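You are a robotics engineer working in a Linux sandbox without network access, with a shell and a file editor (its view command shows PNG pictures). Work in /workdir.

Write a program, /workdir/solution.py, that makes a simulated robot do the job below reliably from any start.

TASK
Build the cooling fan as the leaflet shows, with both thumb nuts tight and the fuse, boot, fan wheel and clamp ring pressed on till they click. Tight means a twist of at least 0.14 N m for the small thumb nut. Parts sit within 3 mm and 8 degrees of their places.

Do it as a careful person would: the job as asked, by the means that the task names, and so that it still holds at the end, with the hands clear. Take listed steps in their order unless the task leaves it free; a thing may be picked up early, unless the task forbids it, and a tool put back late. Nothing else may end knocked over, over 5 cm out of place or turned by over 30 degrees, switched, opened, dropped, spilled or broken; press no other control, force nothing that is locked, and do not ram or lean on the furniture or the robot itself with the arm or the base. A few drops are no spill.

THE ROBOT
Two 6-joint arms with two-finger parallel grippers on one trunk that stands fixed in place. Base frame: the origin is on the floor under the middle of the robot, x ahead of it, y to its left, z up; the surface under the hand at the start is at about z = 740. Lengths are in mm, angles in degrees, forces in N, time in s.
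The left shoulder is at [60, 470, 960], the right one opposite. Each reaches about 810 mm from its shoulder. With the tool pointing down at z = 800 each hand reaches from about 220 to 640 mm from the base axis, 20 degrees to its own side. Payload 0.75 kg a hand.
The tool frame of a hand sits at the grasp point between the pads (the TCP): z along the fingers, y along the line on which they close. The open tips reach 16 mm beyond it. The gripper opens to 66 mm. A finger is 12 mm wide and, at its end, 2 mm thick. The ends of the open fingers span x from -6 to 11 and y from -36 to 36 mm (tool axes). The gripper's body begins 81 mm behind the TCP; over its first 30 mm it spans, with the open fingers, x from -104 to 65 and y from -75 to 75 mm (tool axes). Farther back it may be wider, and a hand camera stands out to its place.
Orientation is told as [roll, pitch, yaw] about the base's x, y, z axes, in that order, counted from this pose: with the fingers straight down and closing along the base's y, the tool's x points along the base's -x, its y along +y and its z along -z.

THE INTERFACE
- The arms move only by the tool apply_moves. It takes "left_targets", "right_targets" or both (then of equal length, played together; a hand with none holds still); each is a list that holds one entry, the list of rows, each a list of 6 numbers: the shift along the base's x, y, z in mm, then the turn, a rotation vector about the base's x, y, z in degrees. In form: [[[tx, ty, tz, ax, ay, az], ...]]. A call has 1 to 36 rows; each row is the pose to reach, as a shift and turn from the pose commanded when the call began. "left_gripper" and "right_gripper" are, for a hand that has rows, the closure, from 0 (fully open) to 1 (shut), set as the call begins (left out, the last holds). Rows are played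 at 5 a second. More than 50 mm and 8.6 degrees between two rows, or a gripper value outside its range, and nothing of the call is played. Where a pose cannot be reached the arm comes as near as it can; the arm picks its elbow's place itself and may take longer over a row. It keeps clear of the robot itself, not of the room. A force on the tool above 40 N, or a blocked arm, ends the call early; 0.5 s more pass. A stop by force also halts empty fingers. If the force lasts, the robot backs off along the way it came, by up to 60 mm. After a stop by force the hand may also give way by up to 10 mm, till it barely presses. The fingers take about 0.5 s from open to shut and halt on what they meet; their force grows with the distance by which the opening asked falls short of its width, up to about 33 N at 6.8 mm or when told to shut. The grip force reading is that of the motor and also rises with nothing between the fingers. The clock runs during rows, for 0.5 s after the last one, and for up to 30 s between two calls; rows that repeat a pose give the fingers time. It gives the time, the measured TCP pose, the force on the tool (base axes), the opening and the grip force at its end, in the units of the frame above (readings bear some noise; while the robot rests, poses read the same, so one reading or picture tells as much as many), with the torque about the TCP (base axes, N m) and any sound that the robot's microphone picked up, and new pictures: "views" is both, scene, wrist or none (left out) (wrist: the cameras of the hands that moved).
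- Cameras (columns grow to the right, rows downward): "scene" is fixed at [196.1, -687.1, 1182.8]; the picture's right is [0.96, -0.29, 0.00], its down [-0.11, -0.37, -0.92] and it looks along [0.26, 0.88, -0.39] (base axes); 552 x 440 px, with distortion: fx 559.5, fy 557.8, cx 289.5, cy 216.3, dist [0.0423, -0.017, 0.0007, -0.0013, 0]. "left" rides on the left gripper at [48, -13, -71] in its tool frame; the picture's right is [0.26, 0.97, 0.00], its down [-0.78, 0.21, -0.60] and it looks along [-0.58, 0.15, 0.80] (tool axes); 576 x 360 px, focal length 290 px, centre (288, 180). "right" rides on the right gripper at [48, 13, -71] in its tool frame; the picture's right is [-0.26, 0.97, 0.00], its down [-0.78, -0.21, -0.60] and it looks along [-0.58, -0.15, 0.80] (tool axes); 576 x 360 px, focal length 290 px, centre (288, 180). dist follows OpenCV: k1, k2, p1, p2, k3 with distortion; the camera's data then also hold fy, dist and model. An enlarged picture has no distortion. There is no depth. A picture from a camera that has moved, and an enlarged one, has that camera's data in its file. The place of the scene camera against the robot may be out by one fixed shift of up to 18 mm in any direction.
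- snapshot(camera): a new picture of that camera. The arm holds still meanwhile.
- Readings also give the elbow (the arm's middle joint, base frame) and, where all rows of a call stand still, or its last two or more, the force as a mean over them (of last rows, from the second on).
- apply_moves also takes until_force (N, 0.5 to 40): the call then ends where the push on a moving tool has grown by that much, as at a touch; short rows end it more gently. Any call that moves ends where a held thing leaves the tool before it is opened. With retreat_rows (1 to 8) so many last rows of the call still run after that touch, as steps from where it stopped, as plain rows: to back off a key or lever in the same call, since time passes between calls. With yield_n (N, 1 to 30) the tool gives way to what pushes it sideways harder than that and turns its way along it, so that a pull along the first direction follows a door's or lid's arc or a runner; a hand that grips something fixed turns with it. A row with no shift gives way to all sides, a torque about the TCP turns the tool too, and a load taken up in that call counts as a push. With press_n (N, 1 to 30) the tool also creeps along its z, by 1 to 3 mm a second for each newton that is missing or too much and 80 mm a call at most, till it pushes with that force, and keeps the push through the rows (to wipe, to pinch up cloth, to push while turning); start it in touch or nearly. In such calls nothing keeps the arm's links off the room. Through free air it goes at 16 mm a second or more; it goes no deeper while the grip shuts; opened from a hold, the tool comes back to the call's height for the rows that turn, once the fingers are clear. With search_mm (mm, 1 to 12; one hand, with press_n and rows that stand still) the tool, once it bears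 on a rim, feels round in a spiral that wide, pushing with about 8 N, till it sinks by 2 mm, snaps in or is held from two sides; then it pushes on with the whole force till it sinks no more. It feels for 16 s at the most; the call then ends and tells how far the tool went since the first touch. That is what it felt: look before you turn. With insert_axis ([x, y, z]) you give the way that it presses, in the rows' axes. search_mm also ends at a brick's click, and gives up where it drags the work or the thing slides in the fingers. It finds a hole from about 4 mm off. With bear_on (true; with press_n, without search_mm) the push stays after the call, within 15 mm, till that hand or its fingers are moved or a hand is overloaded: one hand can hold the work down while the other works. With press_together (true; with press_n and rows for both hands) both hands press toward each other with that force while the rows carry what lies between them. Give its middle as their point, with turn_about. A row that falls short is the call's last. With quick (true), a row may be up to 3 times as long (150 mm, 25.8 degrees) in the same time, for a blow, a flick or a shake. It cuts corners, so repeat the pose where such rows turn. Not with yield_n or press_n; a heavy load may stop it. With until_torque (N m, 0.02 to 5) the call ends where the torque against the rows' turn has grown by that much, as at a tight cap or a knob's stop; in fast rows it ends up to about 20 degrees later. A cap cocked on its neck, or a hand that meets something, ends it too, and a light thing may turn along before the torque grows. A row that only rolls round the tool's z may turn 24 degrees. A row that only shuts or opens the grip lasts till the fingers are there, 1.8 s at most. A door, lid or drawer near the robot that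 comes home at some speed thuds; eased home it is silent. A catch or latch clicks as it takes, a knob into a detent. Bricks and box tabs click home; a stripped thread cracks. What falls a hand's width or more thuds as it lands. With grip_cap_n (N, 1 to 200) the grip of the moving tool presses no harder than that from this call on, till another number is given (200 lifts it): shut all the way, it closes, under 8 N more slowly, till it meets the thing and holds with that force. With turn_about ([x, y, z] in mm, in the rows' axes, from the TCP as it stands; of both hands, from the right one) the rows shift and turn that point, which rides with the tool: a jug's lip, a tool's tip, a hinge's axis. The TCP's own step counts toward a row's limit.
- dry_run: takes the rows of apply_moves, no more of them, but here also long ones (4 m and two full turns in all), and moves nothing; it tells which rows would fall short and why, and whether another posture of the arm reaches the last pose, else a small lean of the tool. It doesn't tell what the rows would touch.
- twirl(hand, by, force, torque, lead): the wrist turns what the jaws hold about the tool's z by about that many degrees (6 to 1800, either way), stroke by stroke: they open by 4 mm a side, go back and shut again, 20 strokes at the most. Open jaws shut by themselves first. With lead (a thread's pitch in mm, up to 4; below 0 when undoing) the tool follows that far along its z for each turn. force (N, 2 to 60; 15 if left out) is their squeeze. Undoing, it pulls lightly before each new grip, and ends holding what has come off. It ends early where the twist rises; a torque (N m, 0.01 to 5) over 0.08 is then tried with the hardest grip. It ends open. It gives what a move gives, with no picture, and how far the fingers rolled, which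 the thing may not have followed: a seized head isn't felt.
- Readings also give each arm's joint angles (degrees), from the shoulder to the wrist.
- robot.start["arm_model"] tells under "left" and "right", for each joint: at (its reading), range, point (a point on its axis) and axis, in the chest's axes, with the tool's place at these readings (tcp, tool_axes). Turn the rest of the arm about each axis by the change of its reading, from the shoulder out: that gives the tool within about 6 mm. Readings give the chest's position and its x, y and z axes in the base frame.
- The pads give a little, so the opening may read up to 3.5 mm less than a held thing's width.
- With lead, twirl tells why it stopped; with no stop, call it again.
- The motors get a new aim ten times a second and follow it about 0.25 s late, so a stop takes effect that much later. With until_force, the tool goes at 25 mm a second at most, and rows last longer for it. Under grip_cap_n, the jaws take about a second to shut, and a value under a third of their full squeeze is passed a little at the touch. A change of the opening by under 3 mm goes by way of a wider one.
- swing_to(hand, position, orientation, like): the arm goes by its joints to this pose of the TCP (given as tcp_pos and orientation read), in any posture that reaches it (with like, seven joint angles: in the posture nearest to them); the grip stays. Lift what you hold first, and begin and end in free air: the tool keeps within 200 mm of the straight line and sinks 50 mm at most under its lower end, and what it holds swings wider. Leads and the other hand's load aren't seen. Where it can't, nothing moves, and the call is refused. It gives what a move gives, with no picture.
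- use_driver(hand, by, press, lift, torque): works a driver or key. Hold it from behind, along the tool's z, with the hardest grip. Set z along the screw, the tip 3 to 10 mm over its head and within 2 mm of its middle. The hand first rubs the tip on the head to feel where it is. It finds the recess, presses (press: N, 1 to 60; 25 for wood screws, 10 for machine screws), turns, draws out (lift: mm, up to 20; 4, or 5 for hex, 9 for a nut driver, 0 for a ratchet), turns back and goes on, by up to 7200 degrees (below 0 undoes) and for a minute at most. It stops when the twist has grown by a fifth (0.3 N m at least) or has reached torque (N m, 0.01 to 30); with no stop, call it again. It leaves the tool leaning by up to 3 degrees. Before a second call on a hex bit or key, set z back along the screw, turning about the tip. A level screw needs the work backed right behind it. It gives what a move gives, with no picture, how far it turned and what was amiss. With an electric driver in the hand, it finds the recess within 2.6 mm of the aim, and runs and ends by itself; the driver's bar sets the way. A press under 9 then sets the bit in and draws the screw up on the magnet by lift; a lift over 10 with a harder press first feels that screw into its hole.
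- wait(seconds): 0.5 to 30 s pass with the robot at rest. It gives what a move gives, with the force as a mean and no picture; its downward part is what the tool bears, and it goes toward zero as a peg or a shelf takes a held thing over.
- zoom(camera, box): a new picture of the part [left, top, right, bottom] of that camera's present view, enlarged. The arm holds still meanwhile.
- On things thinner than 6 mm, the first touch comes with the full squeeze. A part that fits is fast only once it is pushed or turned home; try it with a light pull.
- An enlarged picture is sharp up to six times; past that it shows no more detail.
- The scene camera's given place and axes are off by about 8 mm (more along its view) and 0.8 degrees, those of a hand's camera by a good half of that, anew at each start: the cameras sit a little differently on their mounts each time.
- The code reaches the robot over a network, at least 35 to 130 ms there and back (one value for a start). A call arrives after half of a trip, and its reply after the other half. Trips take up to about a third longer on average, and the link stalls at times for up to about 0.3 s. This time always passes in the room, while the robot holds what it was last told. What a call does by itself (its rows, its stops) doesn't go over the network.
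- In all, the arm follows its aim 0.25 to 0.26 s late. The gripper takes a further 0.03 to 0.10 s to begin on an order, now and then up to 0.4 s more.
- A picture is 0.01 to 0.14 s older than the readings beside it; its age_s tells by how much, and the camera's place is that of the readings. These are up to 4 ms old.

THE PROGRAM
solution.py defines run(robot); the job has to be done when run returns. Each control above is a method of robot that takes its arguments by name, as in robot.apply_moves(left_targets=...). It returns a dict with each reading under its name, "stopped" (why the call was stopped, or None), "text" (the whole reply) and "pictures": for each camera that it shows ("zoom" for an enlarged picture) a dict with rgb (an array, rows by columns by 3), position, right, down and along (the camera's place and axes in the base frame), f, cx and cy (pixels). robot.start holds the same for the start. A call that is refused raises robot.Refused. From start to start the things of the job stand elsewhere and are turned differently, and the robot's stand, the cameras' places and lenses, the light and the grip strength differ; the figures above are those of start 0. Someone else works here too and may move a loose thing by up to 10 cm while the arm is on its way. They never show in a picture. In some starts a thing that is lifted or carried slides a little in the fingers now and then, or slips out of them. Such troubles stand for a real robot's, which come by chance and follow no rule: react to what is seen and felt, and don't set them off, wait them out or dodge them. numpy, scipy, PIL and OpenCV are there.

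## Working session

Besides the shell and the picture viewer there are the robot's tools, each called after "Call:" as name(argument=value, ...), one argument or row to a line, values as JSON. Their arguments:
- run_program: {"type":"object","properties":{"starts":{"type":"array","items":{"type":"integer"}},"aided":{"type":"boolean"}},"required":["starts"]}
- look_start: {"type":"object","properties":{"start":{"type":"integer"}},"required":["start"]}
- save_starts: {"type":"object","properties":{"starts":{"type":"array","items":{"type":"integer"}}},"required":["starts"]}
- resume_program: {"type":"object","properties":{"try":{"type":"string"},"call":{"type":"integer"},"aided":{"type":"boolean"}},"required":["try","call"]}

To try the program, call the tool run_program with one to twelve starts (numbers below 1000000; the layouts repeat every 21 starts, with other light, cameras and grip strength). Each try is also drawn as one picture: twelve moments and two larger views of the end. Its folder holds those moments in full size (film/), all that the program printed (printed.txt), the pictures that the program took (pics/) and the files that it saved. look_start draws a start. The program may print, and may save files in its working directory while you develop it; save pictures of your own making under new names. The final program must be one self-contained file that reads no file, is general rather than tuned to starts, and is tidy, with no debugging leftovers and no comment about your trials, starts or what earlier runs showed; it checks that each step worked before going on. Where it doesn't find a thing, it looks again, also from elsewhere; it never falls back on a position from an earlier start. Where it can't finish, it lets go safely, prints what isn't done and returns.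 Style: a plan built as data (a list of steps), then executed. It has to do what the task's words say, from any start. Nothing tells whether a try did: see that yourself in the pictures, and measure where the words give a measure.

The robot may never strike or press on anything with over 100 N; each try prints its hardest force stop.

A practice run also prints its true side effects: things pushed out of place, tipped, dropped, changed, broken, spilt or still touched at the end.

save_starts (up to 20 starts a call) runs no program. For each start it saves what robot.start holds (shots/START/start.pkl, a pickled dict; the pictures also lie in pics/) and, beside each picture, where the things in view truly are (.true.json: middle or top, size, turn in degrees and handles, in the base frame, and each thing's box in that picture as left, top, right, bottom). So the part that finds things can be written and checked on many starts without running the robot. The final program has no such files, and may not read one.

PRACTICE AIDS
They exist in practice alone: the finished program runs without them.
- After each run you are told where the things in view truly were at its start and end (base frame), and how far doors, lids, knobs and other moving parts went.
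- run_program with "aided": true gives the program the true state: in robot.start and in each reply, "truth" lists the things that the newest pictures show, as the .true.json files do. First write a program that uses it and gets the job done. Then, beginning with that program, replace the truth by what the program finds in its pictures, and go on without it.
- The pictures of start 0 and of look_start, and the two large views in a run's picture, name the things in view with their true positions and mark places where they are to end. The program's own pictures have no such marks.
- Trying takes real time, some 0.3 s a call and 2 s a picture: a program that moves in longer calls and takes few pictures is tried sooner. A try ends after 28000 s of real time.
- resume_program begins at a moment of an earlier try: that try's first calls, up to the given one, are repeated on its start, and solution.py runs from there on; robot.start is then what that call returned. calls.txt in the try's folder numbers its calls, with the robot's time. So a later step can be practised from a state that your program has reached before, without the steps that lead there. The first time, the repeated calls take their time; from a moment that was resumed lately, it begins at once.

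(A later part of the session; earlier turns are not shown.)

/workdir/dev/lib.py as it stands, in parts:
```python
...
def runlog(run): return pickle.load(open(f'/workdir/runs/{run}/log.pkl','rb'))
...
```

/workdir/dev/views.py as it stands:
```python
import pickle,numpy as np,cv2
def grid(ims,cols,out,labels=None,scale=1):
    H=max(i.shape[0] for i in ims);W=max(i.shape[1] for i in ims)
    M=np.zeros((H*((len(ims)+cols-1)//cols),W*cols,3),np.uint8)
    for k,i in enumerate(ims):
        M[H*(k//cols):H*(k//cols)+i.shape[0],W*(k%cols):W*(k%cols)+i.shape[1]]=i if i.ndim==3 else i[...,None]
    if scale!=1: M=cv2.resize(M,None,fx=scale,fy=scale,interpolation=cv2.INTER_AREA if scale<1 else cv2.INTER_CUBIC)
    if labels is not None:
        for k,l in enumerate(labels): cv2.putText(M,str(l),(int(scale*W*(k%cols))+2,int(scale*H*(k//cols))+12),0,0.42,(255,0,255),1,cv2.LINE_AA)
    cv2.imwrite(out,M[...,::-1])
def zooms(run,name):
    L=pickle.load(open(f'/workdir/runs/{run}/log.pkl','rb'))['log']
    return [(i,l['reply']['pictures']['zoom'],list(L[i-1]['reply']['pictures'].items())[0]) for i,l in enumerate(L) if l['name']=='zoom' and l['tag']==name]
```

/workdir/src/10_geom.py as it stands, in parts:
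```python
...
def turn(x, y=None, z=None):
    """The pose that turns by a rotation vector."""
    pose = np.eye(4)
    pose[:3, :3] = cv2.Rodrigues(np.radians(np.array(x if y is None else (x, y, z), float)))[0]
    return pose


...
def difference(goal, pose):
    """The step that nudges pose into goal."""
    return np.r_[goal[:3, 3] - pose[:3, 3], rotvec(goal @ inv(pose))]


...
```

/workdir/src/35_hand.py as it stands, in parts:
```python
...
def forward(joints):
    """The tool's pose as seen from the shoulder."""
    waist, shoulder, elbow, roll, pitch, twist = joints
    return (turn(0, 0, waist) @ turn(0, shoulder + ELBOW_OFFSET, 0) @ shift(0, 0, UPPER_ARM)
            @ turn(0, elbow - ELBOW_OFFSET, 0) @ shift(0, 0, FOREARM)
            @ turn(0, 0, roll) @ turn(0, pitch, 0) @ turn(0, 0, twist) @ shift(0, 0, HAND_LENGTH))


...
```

```bash
cd /workdir/dev; python - <<'EOF'
from lib import *
np.set_printoptions(precision=2,suppress=True,linewidth=250,sign=' ',floatmode='fixed')
L=runlog('012_start15'); q0=L[0][1]
for t,o,j,r in L[:84]: print(t,'%.2f'%(o-q0).sum(),j-q0,difference(forward(j),forward(L[0][2]))[:3]@turn(0,0,-45)[:3,:3])
EOF
```

```text
zero 0.00 [-0.10  0.69  0.06  0.23  0.75 -0.05] [ 0.00  0.00  0.00]
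zero 0.00 [-0.09  0.70  0.03  0.22  0.76 -0.03] [ 0.07  0.07  0.00]
zero 0.00 [-0.09  0.68  0.13  0.16  0.59  0.02] [ 0.07  0.07  0.00]
zero 0.00 [-0.09  0.70  0.08  0.17  0.61  0.02] [ 0.21  0.07  0.00]
tiny 0.00 [-0.09  0.71  0.09  0.16  0.60  0.02] [ 0.21  0.07 -0.10]
tiny 0.00 [-0.08  0.73  0.06  0.15  0.61  0.04] [ 0.28  0.14 -0.10]
tiny 0.00 [-0.08  0.74  0.04  0.14  0.62  0.06] [ 0.35  0.21 -0.10]
tiny 0.00 [-0.08  0.74  0.04  0.14  0.62  0.06] [ 0.35  0.21 -0.10]
tiny 0.00 [-0.12  0.80 -0.04  0.52  0.63 -0.34] [ 0.64  0.21 -0.20]
tiny 0.01 [-0.12  0.80 -0.04  0.52  0.63 -0.34] [ 0.64  0.21 -0.20]
tiny 0.01 [-0.13  0.82 -0.06  0.54  0.63 -0.36] [ 0.71  0.14 -0.30]
tiny 0.01 [-0.12  0.83 -0.09  0.53  0.64 -0.34] [ 0.78  0.21 -0.30]
small 0.02 [-0.12  0.83 -0.09  0.53  0.64 -0.34] [ 0.78  0.21 -0.30]
small 0.04 [-0.11  0.85 -0.10  0.51  0.64 -0.32] [ 0.85  0.28 -0.40]
small 0.06 [-0.11  0.85 -0.10  0.51  0.64 -0.32] [ 0.85  0.28 -0.40]
small 0.08 [-0.10  0.85 -0.08  0.49  0.61 -0.29] [ 0.78  0.35 -0.50]
small 0.10 [-0.10  0.86 -0.07  0.48  0.60 -0.29] [ 0.78  0.35 -0.60]
small 0.12 [-0.16  0.84  0.05  0.79  0.49 -0.69] [ 0.49  0.07 -1.00]
small 0.14 [-0.12  0.87  0.22  0.68  0.39 -0.55] [-0.14  0.42 -2.30]
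small 0.16 [-0.12  0.86  0.27  0.67  0.34 -0.54] [-0.28  0.42 -2.50]
5 0.30 [-0.11  0.85  0.32  0.54  0.31 -0.48] [-0.42  0.42 -2.60]
5 0.60 [-0.07  0.81  0.35 -0.48  0.36  1.16] [-0.57 -0.42 -2.40]
5 0.90 [-0.08  0.80  0.43 -0.44  0.19  1.19] [-0.49 -0.35 -2.40]
5 1.20 [-0.08  0.80  0.43 -0.44  0.19  1.19] [-0.49 -0.35 -2.40]
5 1.50 [-0.15  0.84  0.31  1.22  0.29  0.01] [-0.35  0.78 -2.40]
5 1.80 [-0.12  0.84  0.32  0.50  0.30  1.36] [-0.35  0.21 -2.40]
5 2.10 [-0.12  0.85  0.32  0.50  0.29  1.36] [-0.35  0.21 -2.50]
5 2.40 [-0.12  0.83  0.37  0.73  0.14  1.35] [-0.21  0.49 -2.30]
5 2.10 [-0.12  0.83  0.39  0.83  0.12  1.13] [-0.28  0.71 -2.40]
5 1.80 [-0.09  0.87  0.37 -0.23  0.15  2.08] [-0.21 -0.21 -2.70]
5 1.50 [-0.09  0.87  0.37 -0.32  0.16  2.08] [-0.21 -0.35 -2.70]
5 1.20 [-0.11  0.87  0.36 -0.14  0.16  1.54] [-0.21 -0.35 -2.70]
5 0.90 [-0.08  0.89  0.33 -0.36  0.20  1.41] [-0.14 -0.28 -2.70]
5 0.60 [-0.08  0.89  0.33 -0.36  0.20  1.41] [-0.14 -0.28 -2.70]
5 0.30 [-0.13  0.88  0.33  0.08  0.18  0.52] [-0.14 -0.28 -2.70]
5 0.00 [-0.07  0.90  0.30 -0.41  0.22  0.74] [-0.07 -0.21 -2.70]
4 0.15 [-0.08  0.89  0.32 -0.40  0.21  0.72] [-0.14 -0.28 -2.70]
4 0.30 [-0.09  0.89  0.31  0.72  0.27 -0.71] [-0.35  0.78 -2.90]
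4 0.45 [-0.08  0.88  0.33  0.69  0.27 -0.68] [-0.42  0.85 -2.90]
4 0.60 [-0.09  0.88  0.37  0.70  0.23 -0.69] [-0.49  0.78 -3.10]
4 0.75 [-0.07  0.90  0.35  0.26  0.84 -0.26] [-1.98  0.28 -4.60]
4 0.90 [-0.04  0.90  0.35 -0.08  0.86  0.08] [-1.98  0.14 -4.60]
4 1.05 [-0.05  0.92  0.31 -0.04  0.98  0.04] [-2.12  0.14 -4.80]
4 1.20 [-0.05  0.93  0.32 -0.04  0.97  0.04] [-2.12  0.14 -4.90]
4 1.05 [-0.04  0.91  0.34 -0.06  0.96  0.07] [-2.19  0.21 -4.90]
4 0.90 [-0.04  0.91  0.37 -0.05  0.93  0.05] [-2.26  0.14 -5.00]
4 0.75 [-0.04  0.92  0.37 -0.06  0.92  0.06] [-2.26  0.14 -5.10]
4 0.60 [-0.04  0.91  0.35  0.27  1.05 -0.02] [-2.47  0.49 -5.10]
4 0.45 [-0.04  0.91  0.35  0.27  1.05 -0.02] [-2.47  0.49 -5.10]
4 0.30 [-0.04  0.91  0.35  0.27  1.05 -0.02] [-2.47  0.49 -5.10]
4 0.15 [-0.04  0.88  0.41  0.47  0.40 -0.58] [-1.13  0.99 -3.70]
4 0.00 [-0.05  0.89  0.37  0.86  0.31 -0.89] [-0.78  1.34 -3.40]
3 0.20 [-0.05  0.89  0.37  0.86  0.31 -0.89] [-0.78  1.34 -3.40]
3 0.40 [-0.04  0.88  0.45  0.11  0.17  0.48] [-0.71  0.71 -3.40]
3 0.60 [-0.05  0.92  0.41 -0.17  0.18  0.75] [-0.57  0.28 -3.60]
3 0.80 [-0.03  0.92  0.41 -0.20  0.18  0.79] [-0.57  0.42 -3.60]
3 1.00 [-0.03  0.93  0.41 -0.21  0.17  0.79] [-0.57  0.42 -3.70]
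3 1.20 [ 0.02  0.92  0.39  0.99  0.24  0.21] [-0.78  2.33 -3.70]
3 1.40 [ 0.01  0.90  0.42  1.30  0.21  0.13] [-0.85  2.55 -3.70]
3 1.60 [ 0.02  0.90  0.46  1.44  0.17  0.15] [-0.92  2.90 -3.80]
3 1.40 [-0.02  0.89  0.49  1.84  0.13 -0.26] [-0.99  2.83 -3.90]
3 1.20 [-0.03  0.90  0.47  1.86  0.14 -0.29] [-0.92  2.76 -3.90]
3 1.00 [-0.00  0.91  0.41  1.11  0.13 -0.07] [-0.57  2.26 -3.50]
3 0.80 [ 0.01  0.92  0.38  0.50  0.18  0.51] [-0.49  1.63 -3.40]
3 0.60 [-0.03  0.92  0.41  0.37  0.15  0.47] [-0.57  1.13 -3.60]
3 0.40 [-0.03  0.92  0.41  0.37  0.15  0.47] [-0.57  1.13 -3.60]
3 0.20 [-0.01  0.91  0.43  0.28  0.15  0.05] [-0.64  1.20 -3.60]
3 0.00 [-0.04  0.91  0.43  0.66  0.14 -0.54] [-0.64  1.34 -3.60]
0 0.06 [-0.03  0.90  0.46  0.53  0.12 -0.26] [-0.71  1.27 -3.70]
0 0.12 [-0.00  0.90  0.45  0.26  0.14  0.08] [-0.71  1.27 -3.60]
0 0.18 [ 0.11  0.93  0.39 -0.06  0.19  0.39] [-0.57  2.12 -3.60]
0 0.24 [ 0.12  0.93  0.36 -0.07  0.21  0.40] [-0.49  2.19 -3.50]
0 0.30 [ 0.21  0.89  0.41 -0.35  0.21  0.66] [-0.71  2.83 -3.40]
0 0.36 [ 0.23  0.90  0.41 -0.48  0.22  0.51] [-0.71  2.97 -3.40]
0 0.42 [ 0.23  0.88  0.42  0.51  0.08 -0.56] [-0.49  4.17 -3.10]
0 0.48 [ 0.23  0.88  0.45  0.60  0.05 -0.58] [-0.57  4.24 -3.20]
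0 0.42 [ 0.24  0.88  0.47  0.58  0.03 -0.55] [-0.64  4.31 -3.30]
0 0.36 [ 0.24  0.87  0.50  0.79 -0.00 -0.82] [-0.71  4.53 -3.40]
0 0.30 [ 0.22  0.89  0.54  1.03 -0.06 -1.14] [-0.78  4.60 -3.70]
0 0.24 [ 0.15  0.91  0.53  1.39 -0.08 -1.60] [-0.71  4.24 -3.80]
0 0.18 [ 0.14  0.92  0.46  1.44  0.06 -1.66] [-0.78  4.17 -3.90]
0 0.12 [-0.01  0.93  0.46  1.54  0.06 -1.78] [-0.71  2.69 -3.90]
0 0.06 [ 0.02  0.94  0.44 -0.15 -0.07  0.27] [-0.14  1.13 -3.40]
0 0.00 [-0.01  0.94  0.45 -0.07  0.22  0.10] [-0.92  0.78 -4.20]
```

```bash
cd /workdir; ls; cat build.sh; wc -l src/*.py dev/*.py
```

```text
__pycache__
build.sh
dev
mont.py
pics
runs
shots
show_true.py
solution.py
src
start0
#!/bin/sh
# build.sh [extra dev files...] -> solution.py
cd /workdir && cat src/*.py "$@" > solution.py && python -m py_compile solution.py && wc -l solution.py
   91 src/10_geom.py
  156 src/20_shape.py
  104 src/30_parts.py
   77 src/35_hand.py
  208 src/40_vision.py
  197 src/50_arm.py
   38 dev/base.py
   35 dev/cal1.py
   21 dev/cal2.py
   26 dev/geo1.py
   22 dev/geo2.py
   31 dev/geo3.py
   19 dev/geo4.py
   24 dev/geo5.py
   24 dev/geo6.py
   37 dev/geo7.py
   30 dev/kin.py
   60 dev/lib.py
   13 dev/views.py
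 1213 total
```

```bash
cd /workdir; cat src/10_geom.py src/20_shape.py src/30_parts.py
```

```text
import functools
import itertools
from dataclasses import dataclass, field, replace

import cv2
import numpy as np
from scipy.spatial import ConvexHull
from scipy.spatial.transform import Rotation

# ---------------------------------------------------------------------------
# Poses: 4 x 4 matrices, in mm and degrees
# ---------------------------------------------------------------------------

UP = np.array([0.0, 0.0, 1.0])


def unit(v):
    v = np.asarray(v, float)
    return v / (np.linalg.norm(v, axis=-1, keepdims=True) + 1e-12)


def norm(v):
    return float(np.linalg.norm(v))


def wrap(angle, period=360.0):
    return (angle + period / 2) % period - period / 2


def heading(v):
    return float(np.degrees(np.arctan2(v[1], v[0])))


def angle_between(a, b):
    return float(np.degrees(np.arccos(np.clip(unit(a) @ unit(b), -1, 1))))


def shift(x, y=None, z=None):
    pose = np.eye(4)
    pose[:3, 3] = x if y is None else (x, y, z)
    return pose


def turn(x, y=None, z=None):
    """The pose that turns by a rotation vector."""
    pose = np.eye(4)
    pose[:3, :3] = cv2.Rodrigues(np.radians(np.array(x if y is None else (x, y, z), float)))[0]
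    return pose


def rotvec(pose):
    return Rotation.from_matrix(pose[:3, :3]).as_rotvec(degrees=True)


def inv(pose):
    out = np.eye(4)
    out[:3, :3] = pose[:3, :3].T
    out[:3, 3] = -pose[:3, 3] @ pose[:3, :3]
    return out


def apply(pose, points):
    return np.asarray(points, float) @ pose[:3, :3].T + pose[:3, 3]


def placed(pose, position):
    out = pose.copy()
    out[:3, 3] = position
    return out


def nudged(pose, step):
    """The pose shifted by step[:3] and turned about its own origin by step[3:]."""
    return placed(turn(step[3:]) @ pose, pose[:3, 3] + step[:3])


def difference(goal, pose):
    """The step that nudges pose into goal."""
    return np.r_[goal[:3, 3] - pose[:3, 3], rotvec(goal @ inv(pose))]


def swing(a, b):
    """The smallest turn that takes direction a to direction b."""
    axis = np.cross(a, b)
    return turn(unit(axis if norm(axis) > 1e-9 else np.cross(a, [0.6, 0.8, 0.0])) * angle_between(a, b))


def tilt_of(pose):
    return angle_between(pose[:3, 2], UP)


# ---------------------------------------------------------------------------
# Solid models, built from upright tubes and convex blocks
# ---------------------------------------------------------------------------

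@dataclass
class Piece:
    """An edge row is: point, tangent, the two face normals, rounding, length."""
    edges: np.ndarray
    skin: np.ndarray = field(default_factory=lambda: np.zeros((0, 6)))
    colour: str = ""
    tube: tuple = None
    planes: np.ndarray = None
    slack: float = 0.15
    corners: np.ndarray = field(default_factory=lambda: np.zeros((0, 3)))


def edge_rows(points, tangents, first, second, rounding, length):
    rows = np.zeros((len(points), 14))
    rows[:, :3], rows[:, 3:6], rows[:, 6:9], rows[:, 9:12] = points, tangents, first, second
    rows[:, 12], rows[:, 13] = rounding, length
    return rows


def spread(a, b, step):
    """Evenly spaced points between a and b, and their spacing."""
    a, b = np.asarray(a, float), np.asarray(b, float)
    count = max(1, int(norm(b - a) / step + 0.37))
    return a + np.multiply.outer((np.arange(count) + 0.5) / count, b - a), norm(b - a) / count


def line(a, b, first=(0, 0, 0), second=(0, 0, 0), rounding=0.0, step=1.0):
    """A straight edge; without face normals it shows from every side."""
    points, length = spread(a, b, step)
    tangent = unit(np.subtract(b, a))
    if np.cross(first, second) @ tangent < 0:
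        tangent = -tangent
    return edge_rows(points, tangent, first, second, rounding, length)


def spokes(radius, step):
    count = max(10, int(2 * np.pi * radius / step))
    angles = np.arange(count) * 2 * np.pi / count
    return np.c_[np.cos(angles), np.sin(angles), np.zeros(count)]


def circle(at, radius, z, first, second, rounding, step):
    """A round edge; the face normals are given as (outward, upward)."""
    out = spokes(radius + rounding, step)
    first, second = (unit(out * n[0] + UP * n[1]) for n in (first, second))
    return edge_rows(out * radius + (*at, z), unit(np.cross(first, second)), first, second,
                     rounding, 2 * np.pi * (radius + rounding) / len(out))


def tube(radius, low, high, colour, at=(0, 0), bore=0.0, mouth=(0, 0), rounding=(0, 0), step=1.0):
    """An upright cylinder; mouth is the bore's chamfer, at the foot and at the top."""
    ends = (*at, low + rounding[0]), (*at, high - rounding[1])
    edges = [line(*ends, rounding=radius, step=step), line(*ends[::-1], rounding=radius, step=step)]
    out = spokes(radius, 3 * step)
    skin = [np.c_[out * radius + (*at, z), out] for z in spread(low, high, 3 * step)[0]]
    for z, side, chamfer, corner in zip((low, high), (-1, 1), mouth, rounding):
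        edges.append(circle(at, radius - corner, z - side * corner, (1, 0), (0, side), corner, step))
        if bore:
            edges.append(circle(at, bore + chamfer, z, (-0.01, side), (0, side), 0, step))
        for r in spread(bore + chamfer, radius, 3 * step)[0]:
            out = spokes(r, 3 * step)
            skin.append(np.c_[out * r + (*at, z), out * 0 + UP * side])
    return Piece(np.vstack(edges), np.vstack(skin), colour, tube=(*at, radius, bore, low, high),
                 slack=0.15 + 0.3 * max(rounding))


def block(xs, ys, zs, colour, rounding=0.0, step=1.0):
    spans, axes = np.sort(np.array([xs, ys, zs], float)), np.eye(3)
    core = spans + (rounding, -rounding)
    edges, skin, planes = [], [], []
    for i, j, k in ((0, 1, 2), (1, 2, 0), (2, 0, 1)):
        for a, b in itertools.product((0, 1), repeat=2):
            foot = axes[j] * core[j, a] + axes[k] * core[k, b]
            edges.append(line(foot + axes[i] * core[i, 0], foot + axes[i] * core[i, 1],
                              axes[j] * (2 * a - 1), axes[k] * (2 * b - 1), rounding, step))
        face = np.array([axes[j] * u + axes[k] * v for u in spread(*spans[j], 3 * step)[0]
                         for v in spread(*spans[k], 3 * step)[0]])
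        for a in (0, 1):
            normal = axes[i] * (2 * a - 1)
            planes.append([*normal, -spans[i, a] * (2 * a - 1)])
            skin.append(np.c_[face + axes[i] * spans[i, a], face * 0 + normal])
    return Piece(np.vstack(edges), np.vstack(skin), colour, planes=np.array(planes), slack=0.15 + 0.3 * rounding)


def hull(corners, slack=0.15):
    """A convex solid that only hides and blocks things."""
    planes = ConvexHull(np.array(corners, float)).equations
    distinct = np.unique(planes.round(3), axis=0, return_index=True)[1]
    return Piece(np.zeros((0, 14)), planes=planes[distinct], slack=slack, corners=np.array(corners, float))


class Shape:
    def __init__(self, *pieces):
        self.pieces = pieces
        self.tubes = np.array([(*p.tube, p.slack) for p in pieces if p.tube]).reshape(-1, 7)
        self.hulls = [p for p in pieces if p.planes is not None]
        self.edges = np.vstack([p.edges for p in pieces])
        skin = np.vstack([p.skin for p in pieces])
        outside = self.distance(skin[:, :3] + 0.3 * skin[:, 3:]) > 0
        self.skin = skin[outside]
        self.colours = np.concatenate([[p.colour] * len(p.skin) for p in pieces])[outside]
        rims = self.edges[:, :3] + unit(self.edges[:, 6:9] + self.edges[:, 9:12]) * self.edges[:, 12:13]
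        self.cloud = np.vstack([self.skin[:, :3], rims[::2], *[p.corners for p in pieces]])

    def distance(self, points):
        """Roughly how far points lie outside the solid."""
        best = np.full(points.shape[:-1], 1e3)
        for x, y, radius, bore, low, high, _ in self.tubes:
            r, z = np.hypot(points[..., 0] - x, points[..., 1] - y), points[..., 2]
            wall = np.maximum(r - radius, bore - r) if bore else r - radius
            best = np.minimum(best, np.maximum(wall, np.maximum(low - z, z - high)))
        for piece in self.hulls:
            sides = piece.planes[:, :3] @ points.reshape(-1, 3).T + piece.planes[:, 3:]
            best = np.minimum(best, sides.max(0).reshape(best.shape))
        return best

    def hides(self, points, eye):
        """Which points the solid hides from the eye."""
        rays = eye - points + 1e-7
        hidden = np.zeros(len(points), bool)
        if len(self.tubes):
            x, y, radius, bore, low, high, slack = self.tubes.T[:, :, None]
            px, py = points[:, 0] - x, points[:, 1] - y
            a, b, c = rays[:, 0] ** 2 + rays[:, 1] ** 2, px * rays[:, 0] + py * rays[:, 1], px * px + py * py
            root = np.sqrt(np.maximum(b * b - a * (c - (radius - slack) ** 2), 0))
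            foot, top = (low + slack - points[:, 2]) / rays[:, 2], (high - slack - points[:, 2]) / rays[:, 2]
            enter = np.maximum(np.maximum((-b - root) / a, np.minimum(foot, top)), 0)
            leave = np.minimum(np.minimum((-b + root) / a, np.maximum(foot, top)), 1)
            widest = np.maximum(c + enter * (2 * b + a * enter), c + leave * (2 * b + a * leave))
            hidden |= ((enter < leave) & (widest > bore ** 2)).any(0)
        for piece in self.hulls:
            rate = piece.planes[:, :3] @ rays.T + 1e-9
            cross = -(piece.planes[:, :3] @ points.T + piece.planes[:, 3:] + piece.slack) / rate
            enter = np.where(rate < 0, cross, 0).max(0, initial=0)
            hidden |= enter < np.where(rate > 0, cross, 1).min(0, initial=1)
        return hidden

    def outline(self, eye, stride=1):
        """The edges as seen from the eye: points, tangents, lengths, which are contours, which show."""
        edges = self.edges[::stride]
        view = unit(eye - edges[:, :3])
        tangents, first, second = edges[:, 3:6], edges[:, 6:9], edges[:, 9:12]
        front = ((first * view).sum(1) > 0) | ~first.any(1)
        back = (second * view).sum(1) > 0
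        contour = front != back
        sideways = unit(np.cross(tangents, view)) * np.where(front, 1, -1)[:, None]
        points = edges[:, :3] + np.where(contour[:, None], sideways, unit(first + second)) * edges[:, 12:13]
        shows = front | back
        shows[shows] = ~self.hides(points[shows], eye)
        return points, tangents, edges[:, 13] * stride, contour, shows


# ---------------------------------------------------------------------------
# The kit. Its frame has the origin under the middle of the fan's base, on the board
# ---------------------------------------------------------------------------

SIDES = (1, -1)
TABLE = -12.0
AXIS_X, STUD_Y, STUD_TOP = -12.0, 32.0, 85.0
BOARD_X, BOARD_Y = (-147.0, 134.0), (-280.5, 280.5)
ROTOR_HOLDER = (68.5, 122.5)


def marking(at, radius, z):
    """A ring that is drawn on a level face."""
    return Piece(circle(at, radius, z, (-0.01, 1), (0, 1), 0, 1.0))


def base():
    studs = [(AXIS_X, side * STUD_Y) for side in SIDES]
    return Shape(
        block((-65, 65), (-75, 75), (2, 14), "slate", 0.3, step=3),
        block((-42.2, 50.2), (-55.1, 55.1), (12, 18), "cream", step=3),
        block((20, 34), (-11.8, 11.8), (17, 32), "cream", step=2),
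        *[tube(2.25, 18, 70, "steel", at, step=1.5) for at in studs],
        *[tube(2.5, 70, STUD_TOP, "steel", at, rounding=(0, 0.8)) for at in studs],
        *[tube(3.5, 12, 15.5, "steel", (56 * a, 66 * b), step=2) for a in SIDES for b in SIDES])


def board():
    mat = [(x, y, -0.3) for x, y in ((-144.5, -278.2), (132, -278.2), (132, 278.2), (-144.5, 278.2))]
    return Shape(
        block(BOARD_X, BOARD_Y, (TABLE - 0.5, -0.3), "green", 1.5, step=6),
        Piece(np.vstack([line(mat[i - 1], mat[i], step=6) for i in range(4)])),
        *[block((16.5, 87.5), (y - 4, y + 4), (0, 9), "wood", step=2) for y in (186, 236)],
        tube(7.7, 0, 10, "wood", ROTOR_HOLDER, bore=2.8, step=1.5),
        tube(2.4, 0, 12, "wood", (59, -201), step=1.5))


BASE, BOARD = base(), board()


def bracket(colour, legs, bar, boss, cone):
    return Shape(
        *[tube(7.5, 0, legs, colour, (0, side * STUD_Y), bore=2.8, rounding=(0.5, 0.5)) for side in SIDES],
        *[block((-6, 6), (6 * side, 28 * side), bar, colour, 0.8) for side in SIDES],
        tube(9.4, *boss, colour, bore=2.7, mouth=(0, cone), rounding=(0.5, 0.5)))


def stator():
    pieces = [block((-20, 20), (-40, 40), (0, 16), "iron", step=1.5), marking((0, 0), 15.7, 16),
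              block((24, 51), (-17, 17), (-6.5, 22.5), "copper", 3, step=1.5),
              block((29, 47), (-18, 18), (22, 24), "cream", step=1.5)]
    for side in SIDES:
        pieces += [block((19, 46), (18 * side, 29 * side), (0, 16), "iron", step=1.5),
                   block((21, 54), (17.3 * side, 19 * side), (-8, 24), "cream", step=1.5),
                   block((37.6, 38.4), (8.6 * side, 13.4 * side), (24, 31), "brass"),
                   marking((0, side * STUD_Y), 3, 16)]
    return Shape(*pieces)


def blade_points(blade, outward, across):
    """Points on a blade of the fan wheel; outward and across run from 0 to 1."""
    outward, across = (grid.ravel() for grid in np.meshgrid(outward, across))
    angle = np.radians(72 * blade + (4.8 * outward - 34.8) * (1 - across) + (13.9 + 16.1 * outward) * across)
    radius = 9 + 43 * outward
    return np.c_[radius * np.cos(angle), radius * np.sin(angle), 3.1 + 12 * across]


def wheel():
    pieces = [tube(9, 0, 30, "cream", rounding=(0, 0.4)), tube(5.7, 29, 41, "cream", rounding=(0, 0.8))]
    steps = np.linspace(0, 1, 17)
    for blade in range(5):
        rims = blade_points(blade, steps, 0), blade_points(blade, steps, 1), blade_points(blade, 1, steps)
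        face = blade_points(blade, steps[1::2], steps[1::2])
        pieces.append(Piece(np.vstack([line(a, b, step=9) for rim in rims for a, b in zip(rim, rim[1:])]),
                            np.c_[face, face * 0 + UP], "cream"))
        pieces += [hull(blade_points(blade, span, (0, 0.5, 1)), slack=0.25) for span in ((0, 0.4), (0.4, 1))]
    return Shape(*pieces)


def sleeve(radius, height, colour, bore, mouth):
    return Shape(tube(radius, 0, height, colour, bore=bore, mouth=(mouth, mouth), rounding=(0.6, 0.6), step=0.6))


def cap(colour):
    return Shape(block((-5.5, 5.5), (-5.5, 5.5), (0, 17), colour, 1, step=0.6))


SHAPES = {
    "rubber grommet": sleeve(8, 10, "black", 2.8, 0),
    "silver bearing bracket": bracket("steel", 12, (0, 8), (0, 10.5), 3.1),
    "motor stator": stator(),
    "motor rotor": Shape(tube(15, 10.4, 26.8, "iron", rounding=(0.8, 0.8)), marking((0, 0), 8.9, 26.8),
                         tube(2.4, 0, 82, "steel", rounding=(0.6, 0.6))),
    "nylon collar": sleeve(6.4, 8, "white", 2.8, 0),
    "gold bearing bracket": bracket("gold", 18, (10, 18), (10, 21), 0),
    "small thumb nut": Shape(tube(11, 8.8, 18.7, "brass", bore=2.9, rounding=(0.8, 0.8), step=0.8),
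                             tube(6.5, 0, 10, "brass", bore=2.9, mouth=(1.2, 0), rounding=(0.5, 0), step=0.8)),
    "red thermal fuse": cap("red"),
    "blue terminal boot": cap("blue"),
    "fan wheel": wheel(),
    "clamp ring": sleeve(9.8, 9, "black", 5.9, 1.0),
}
```

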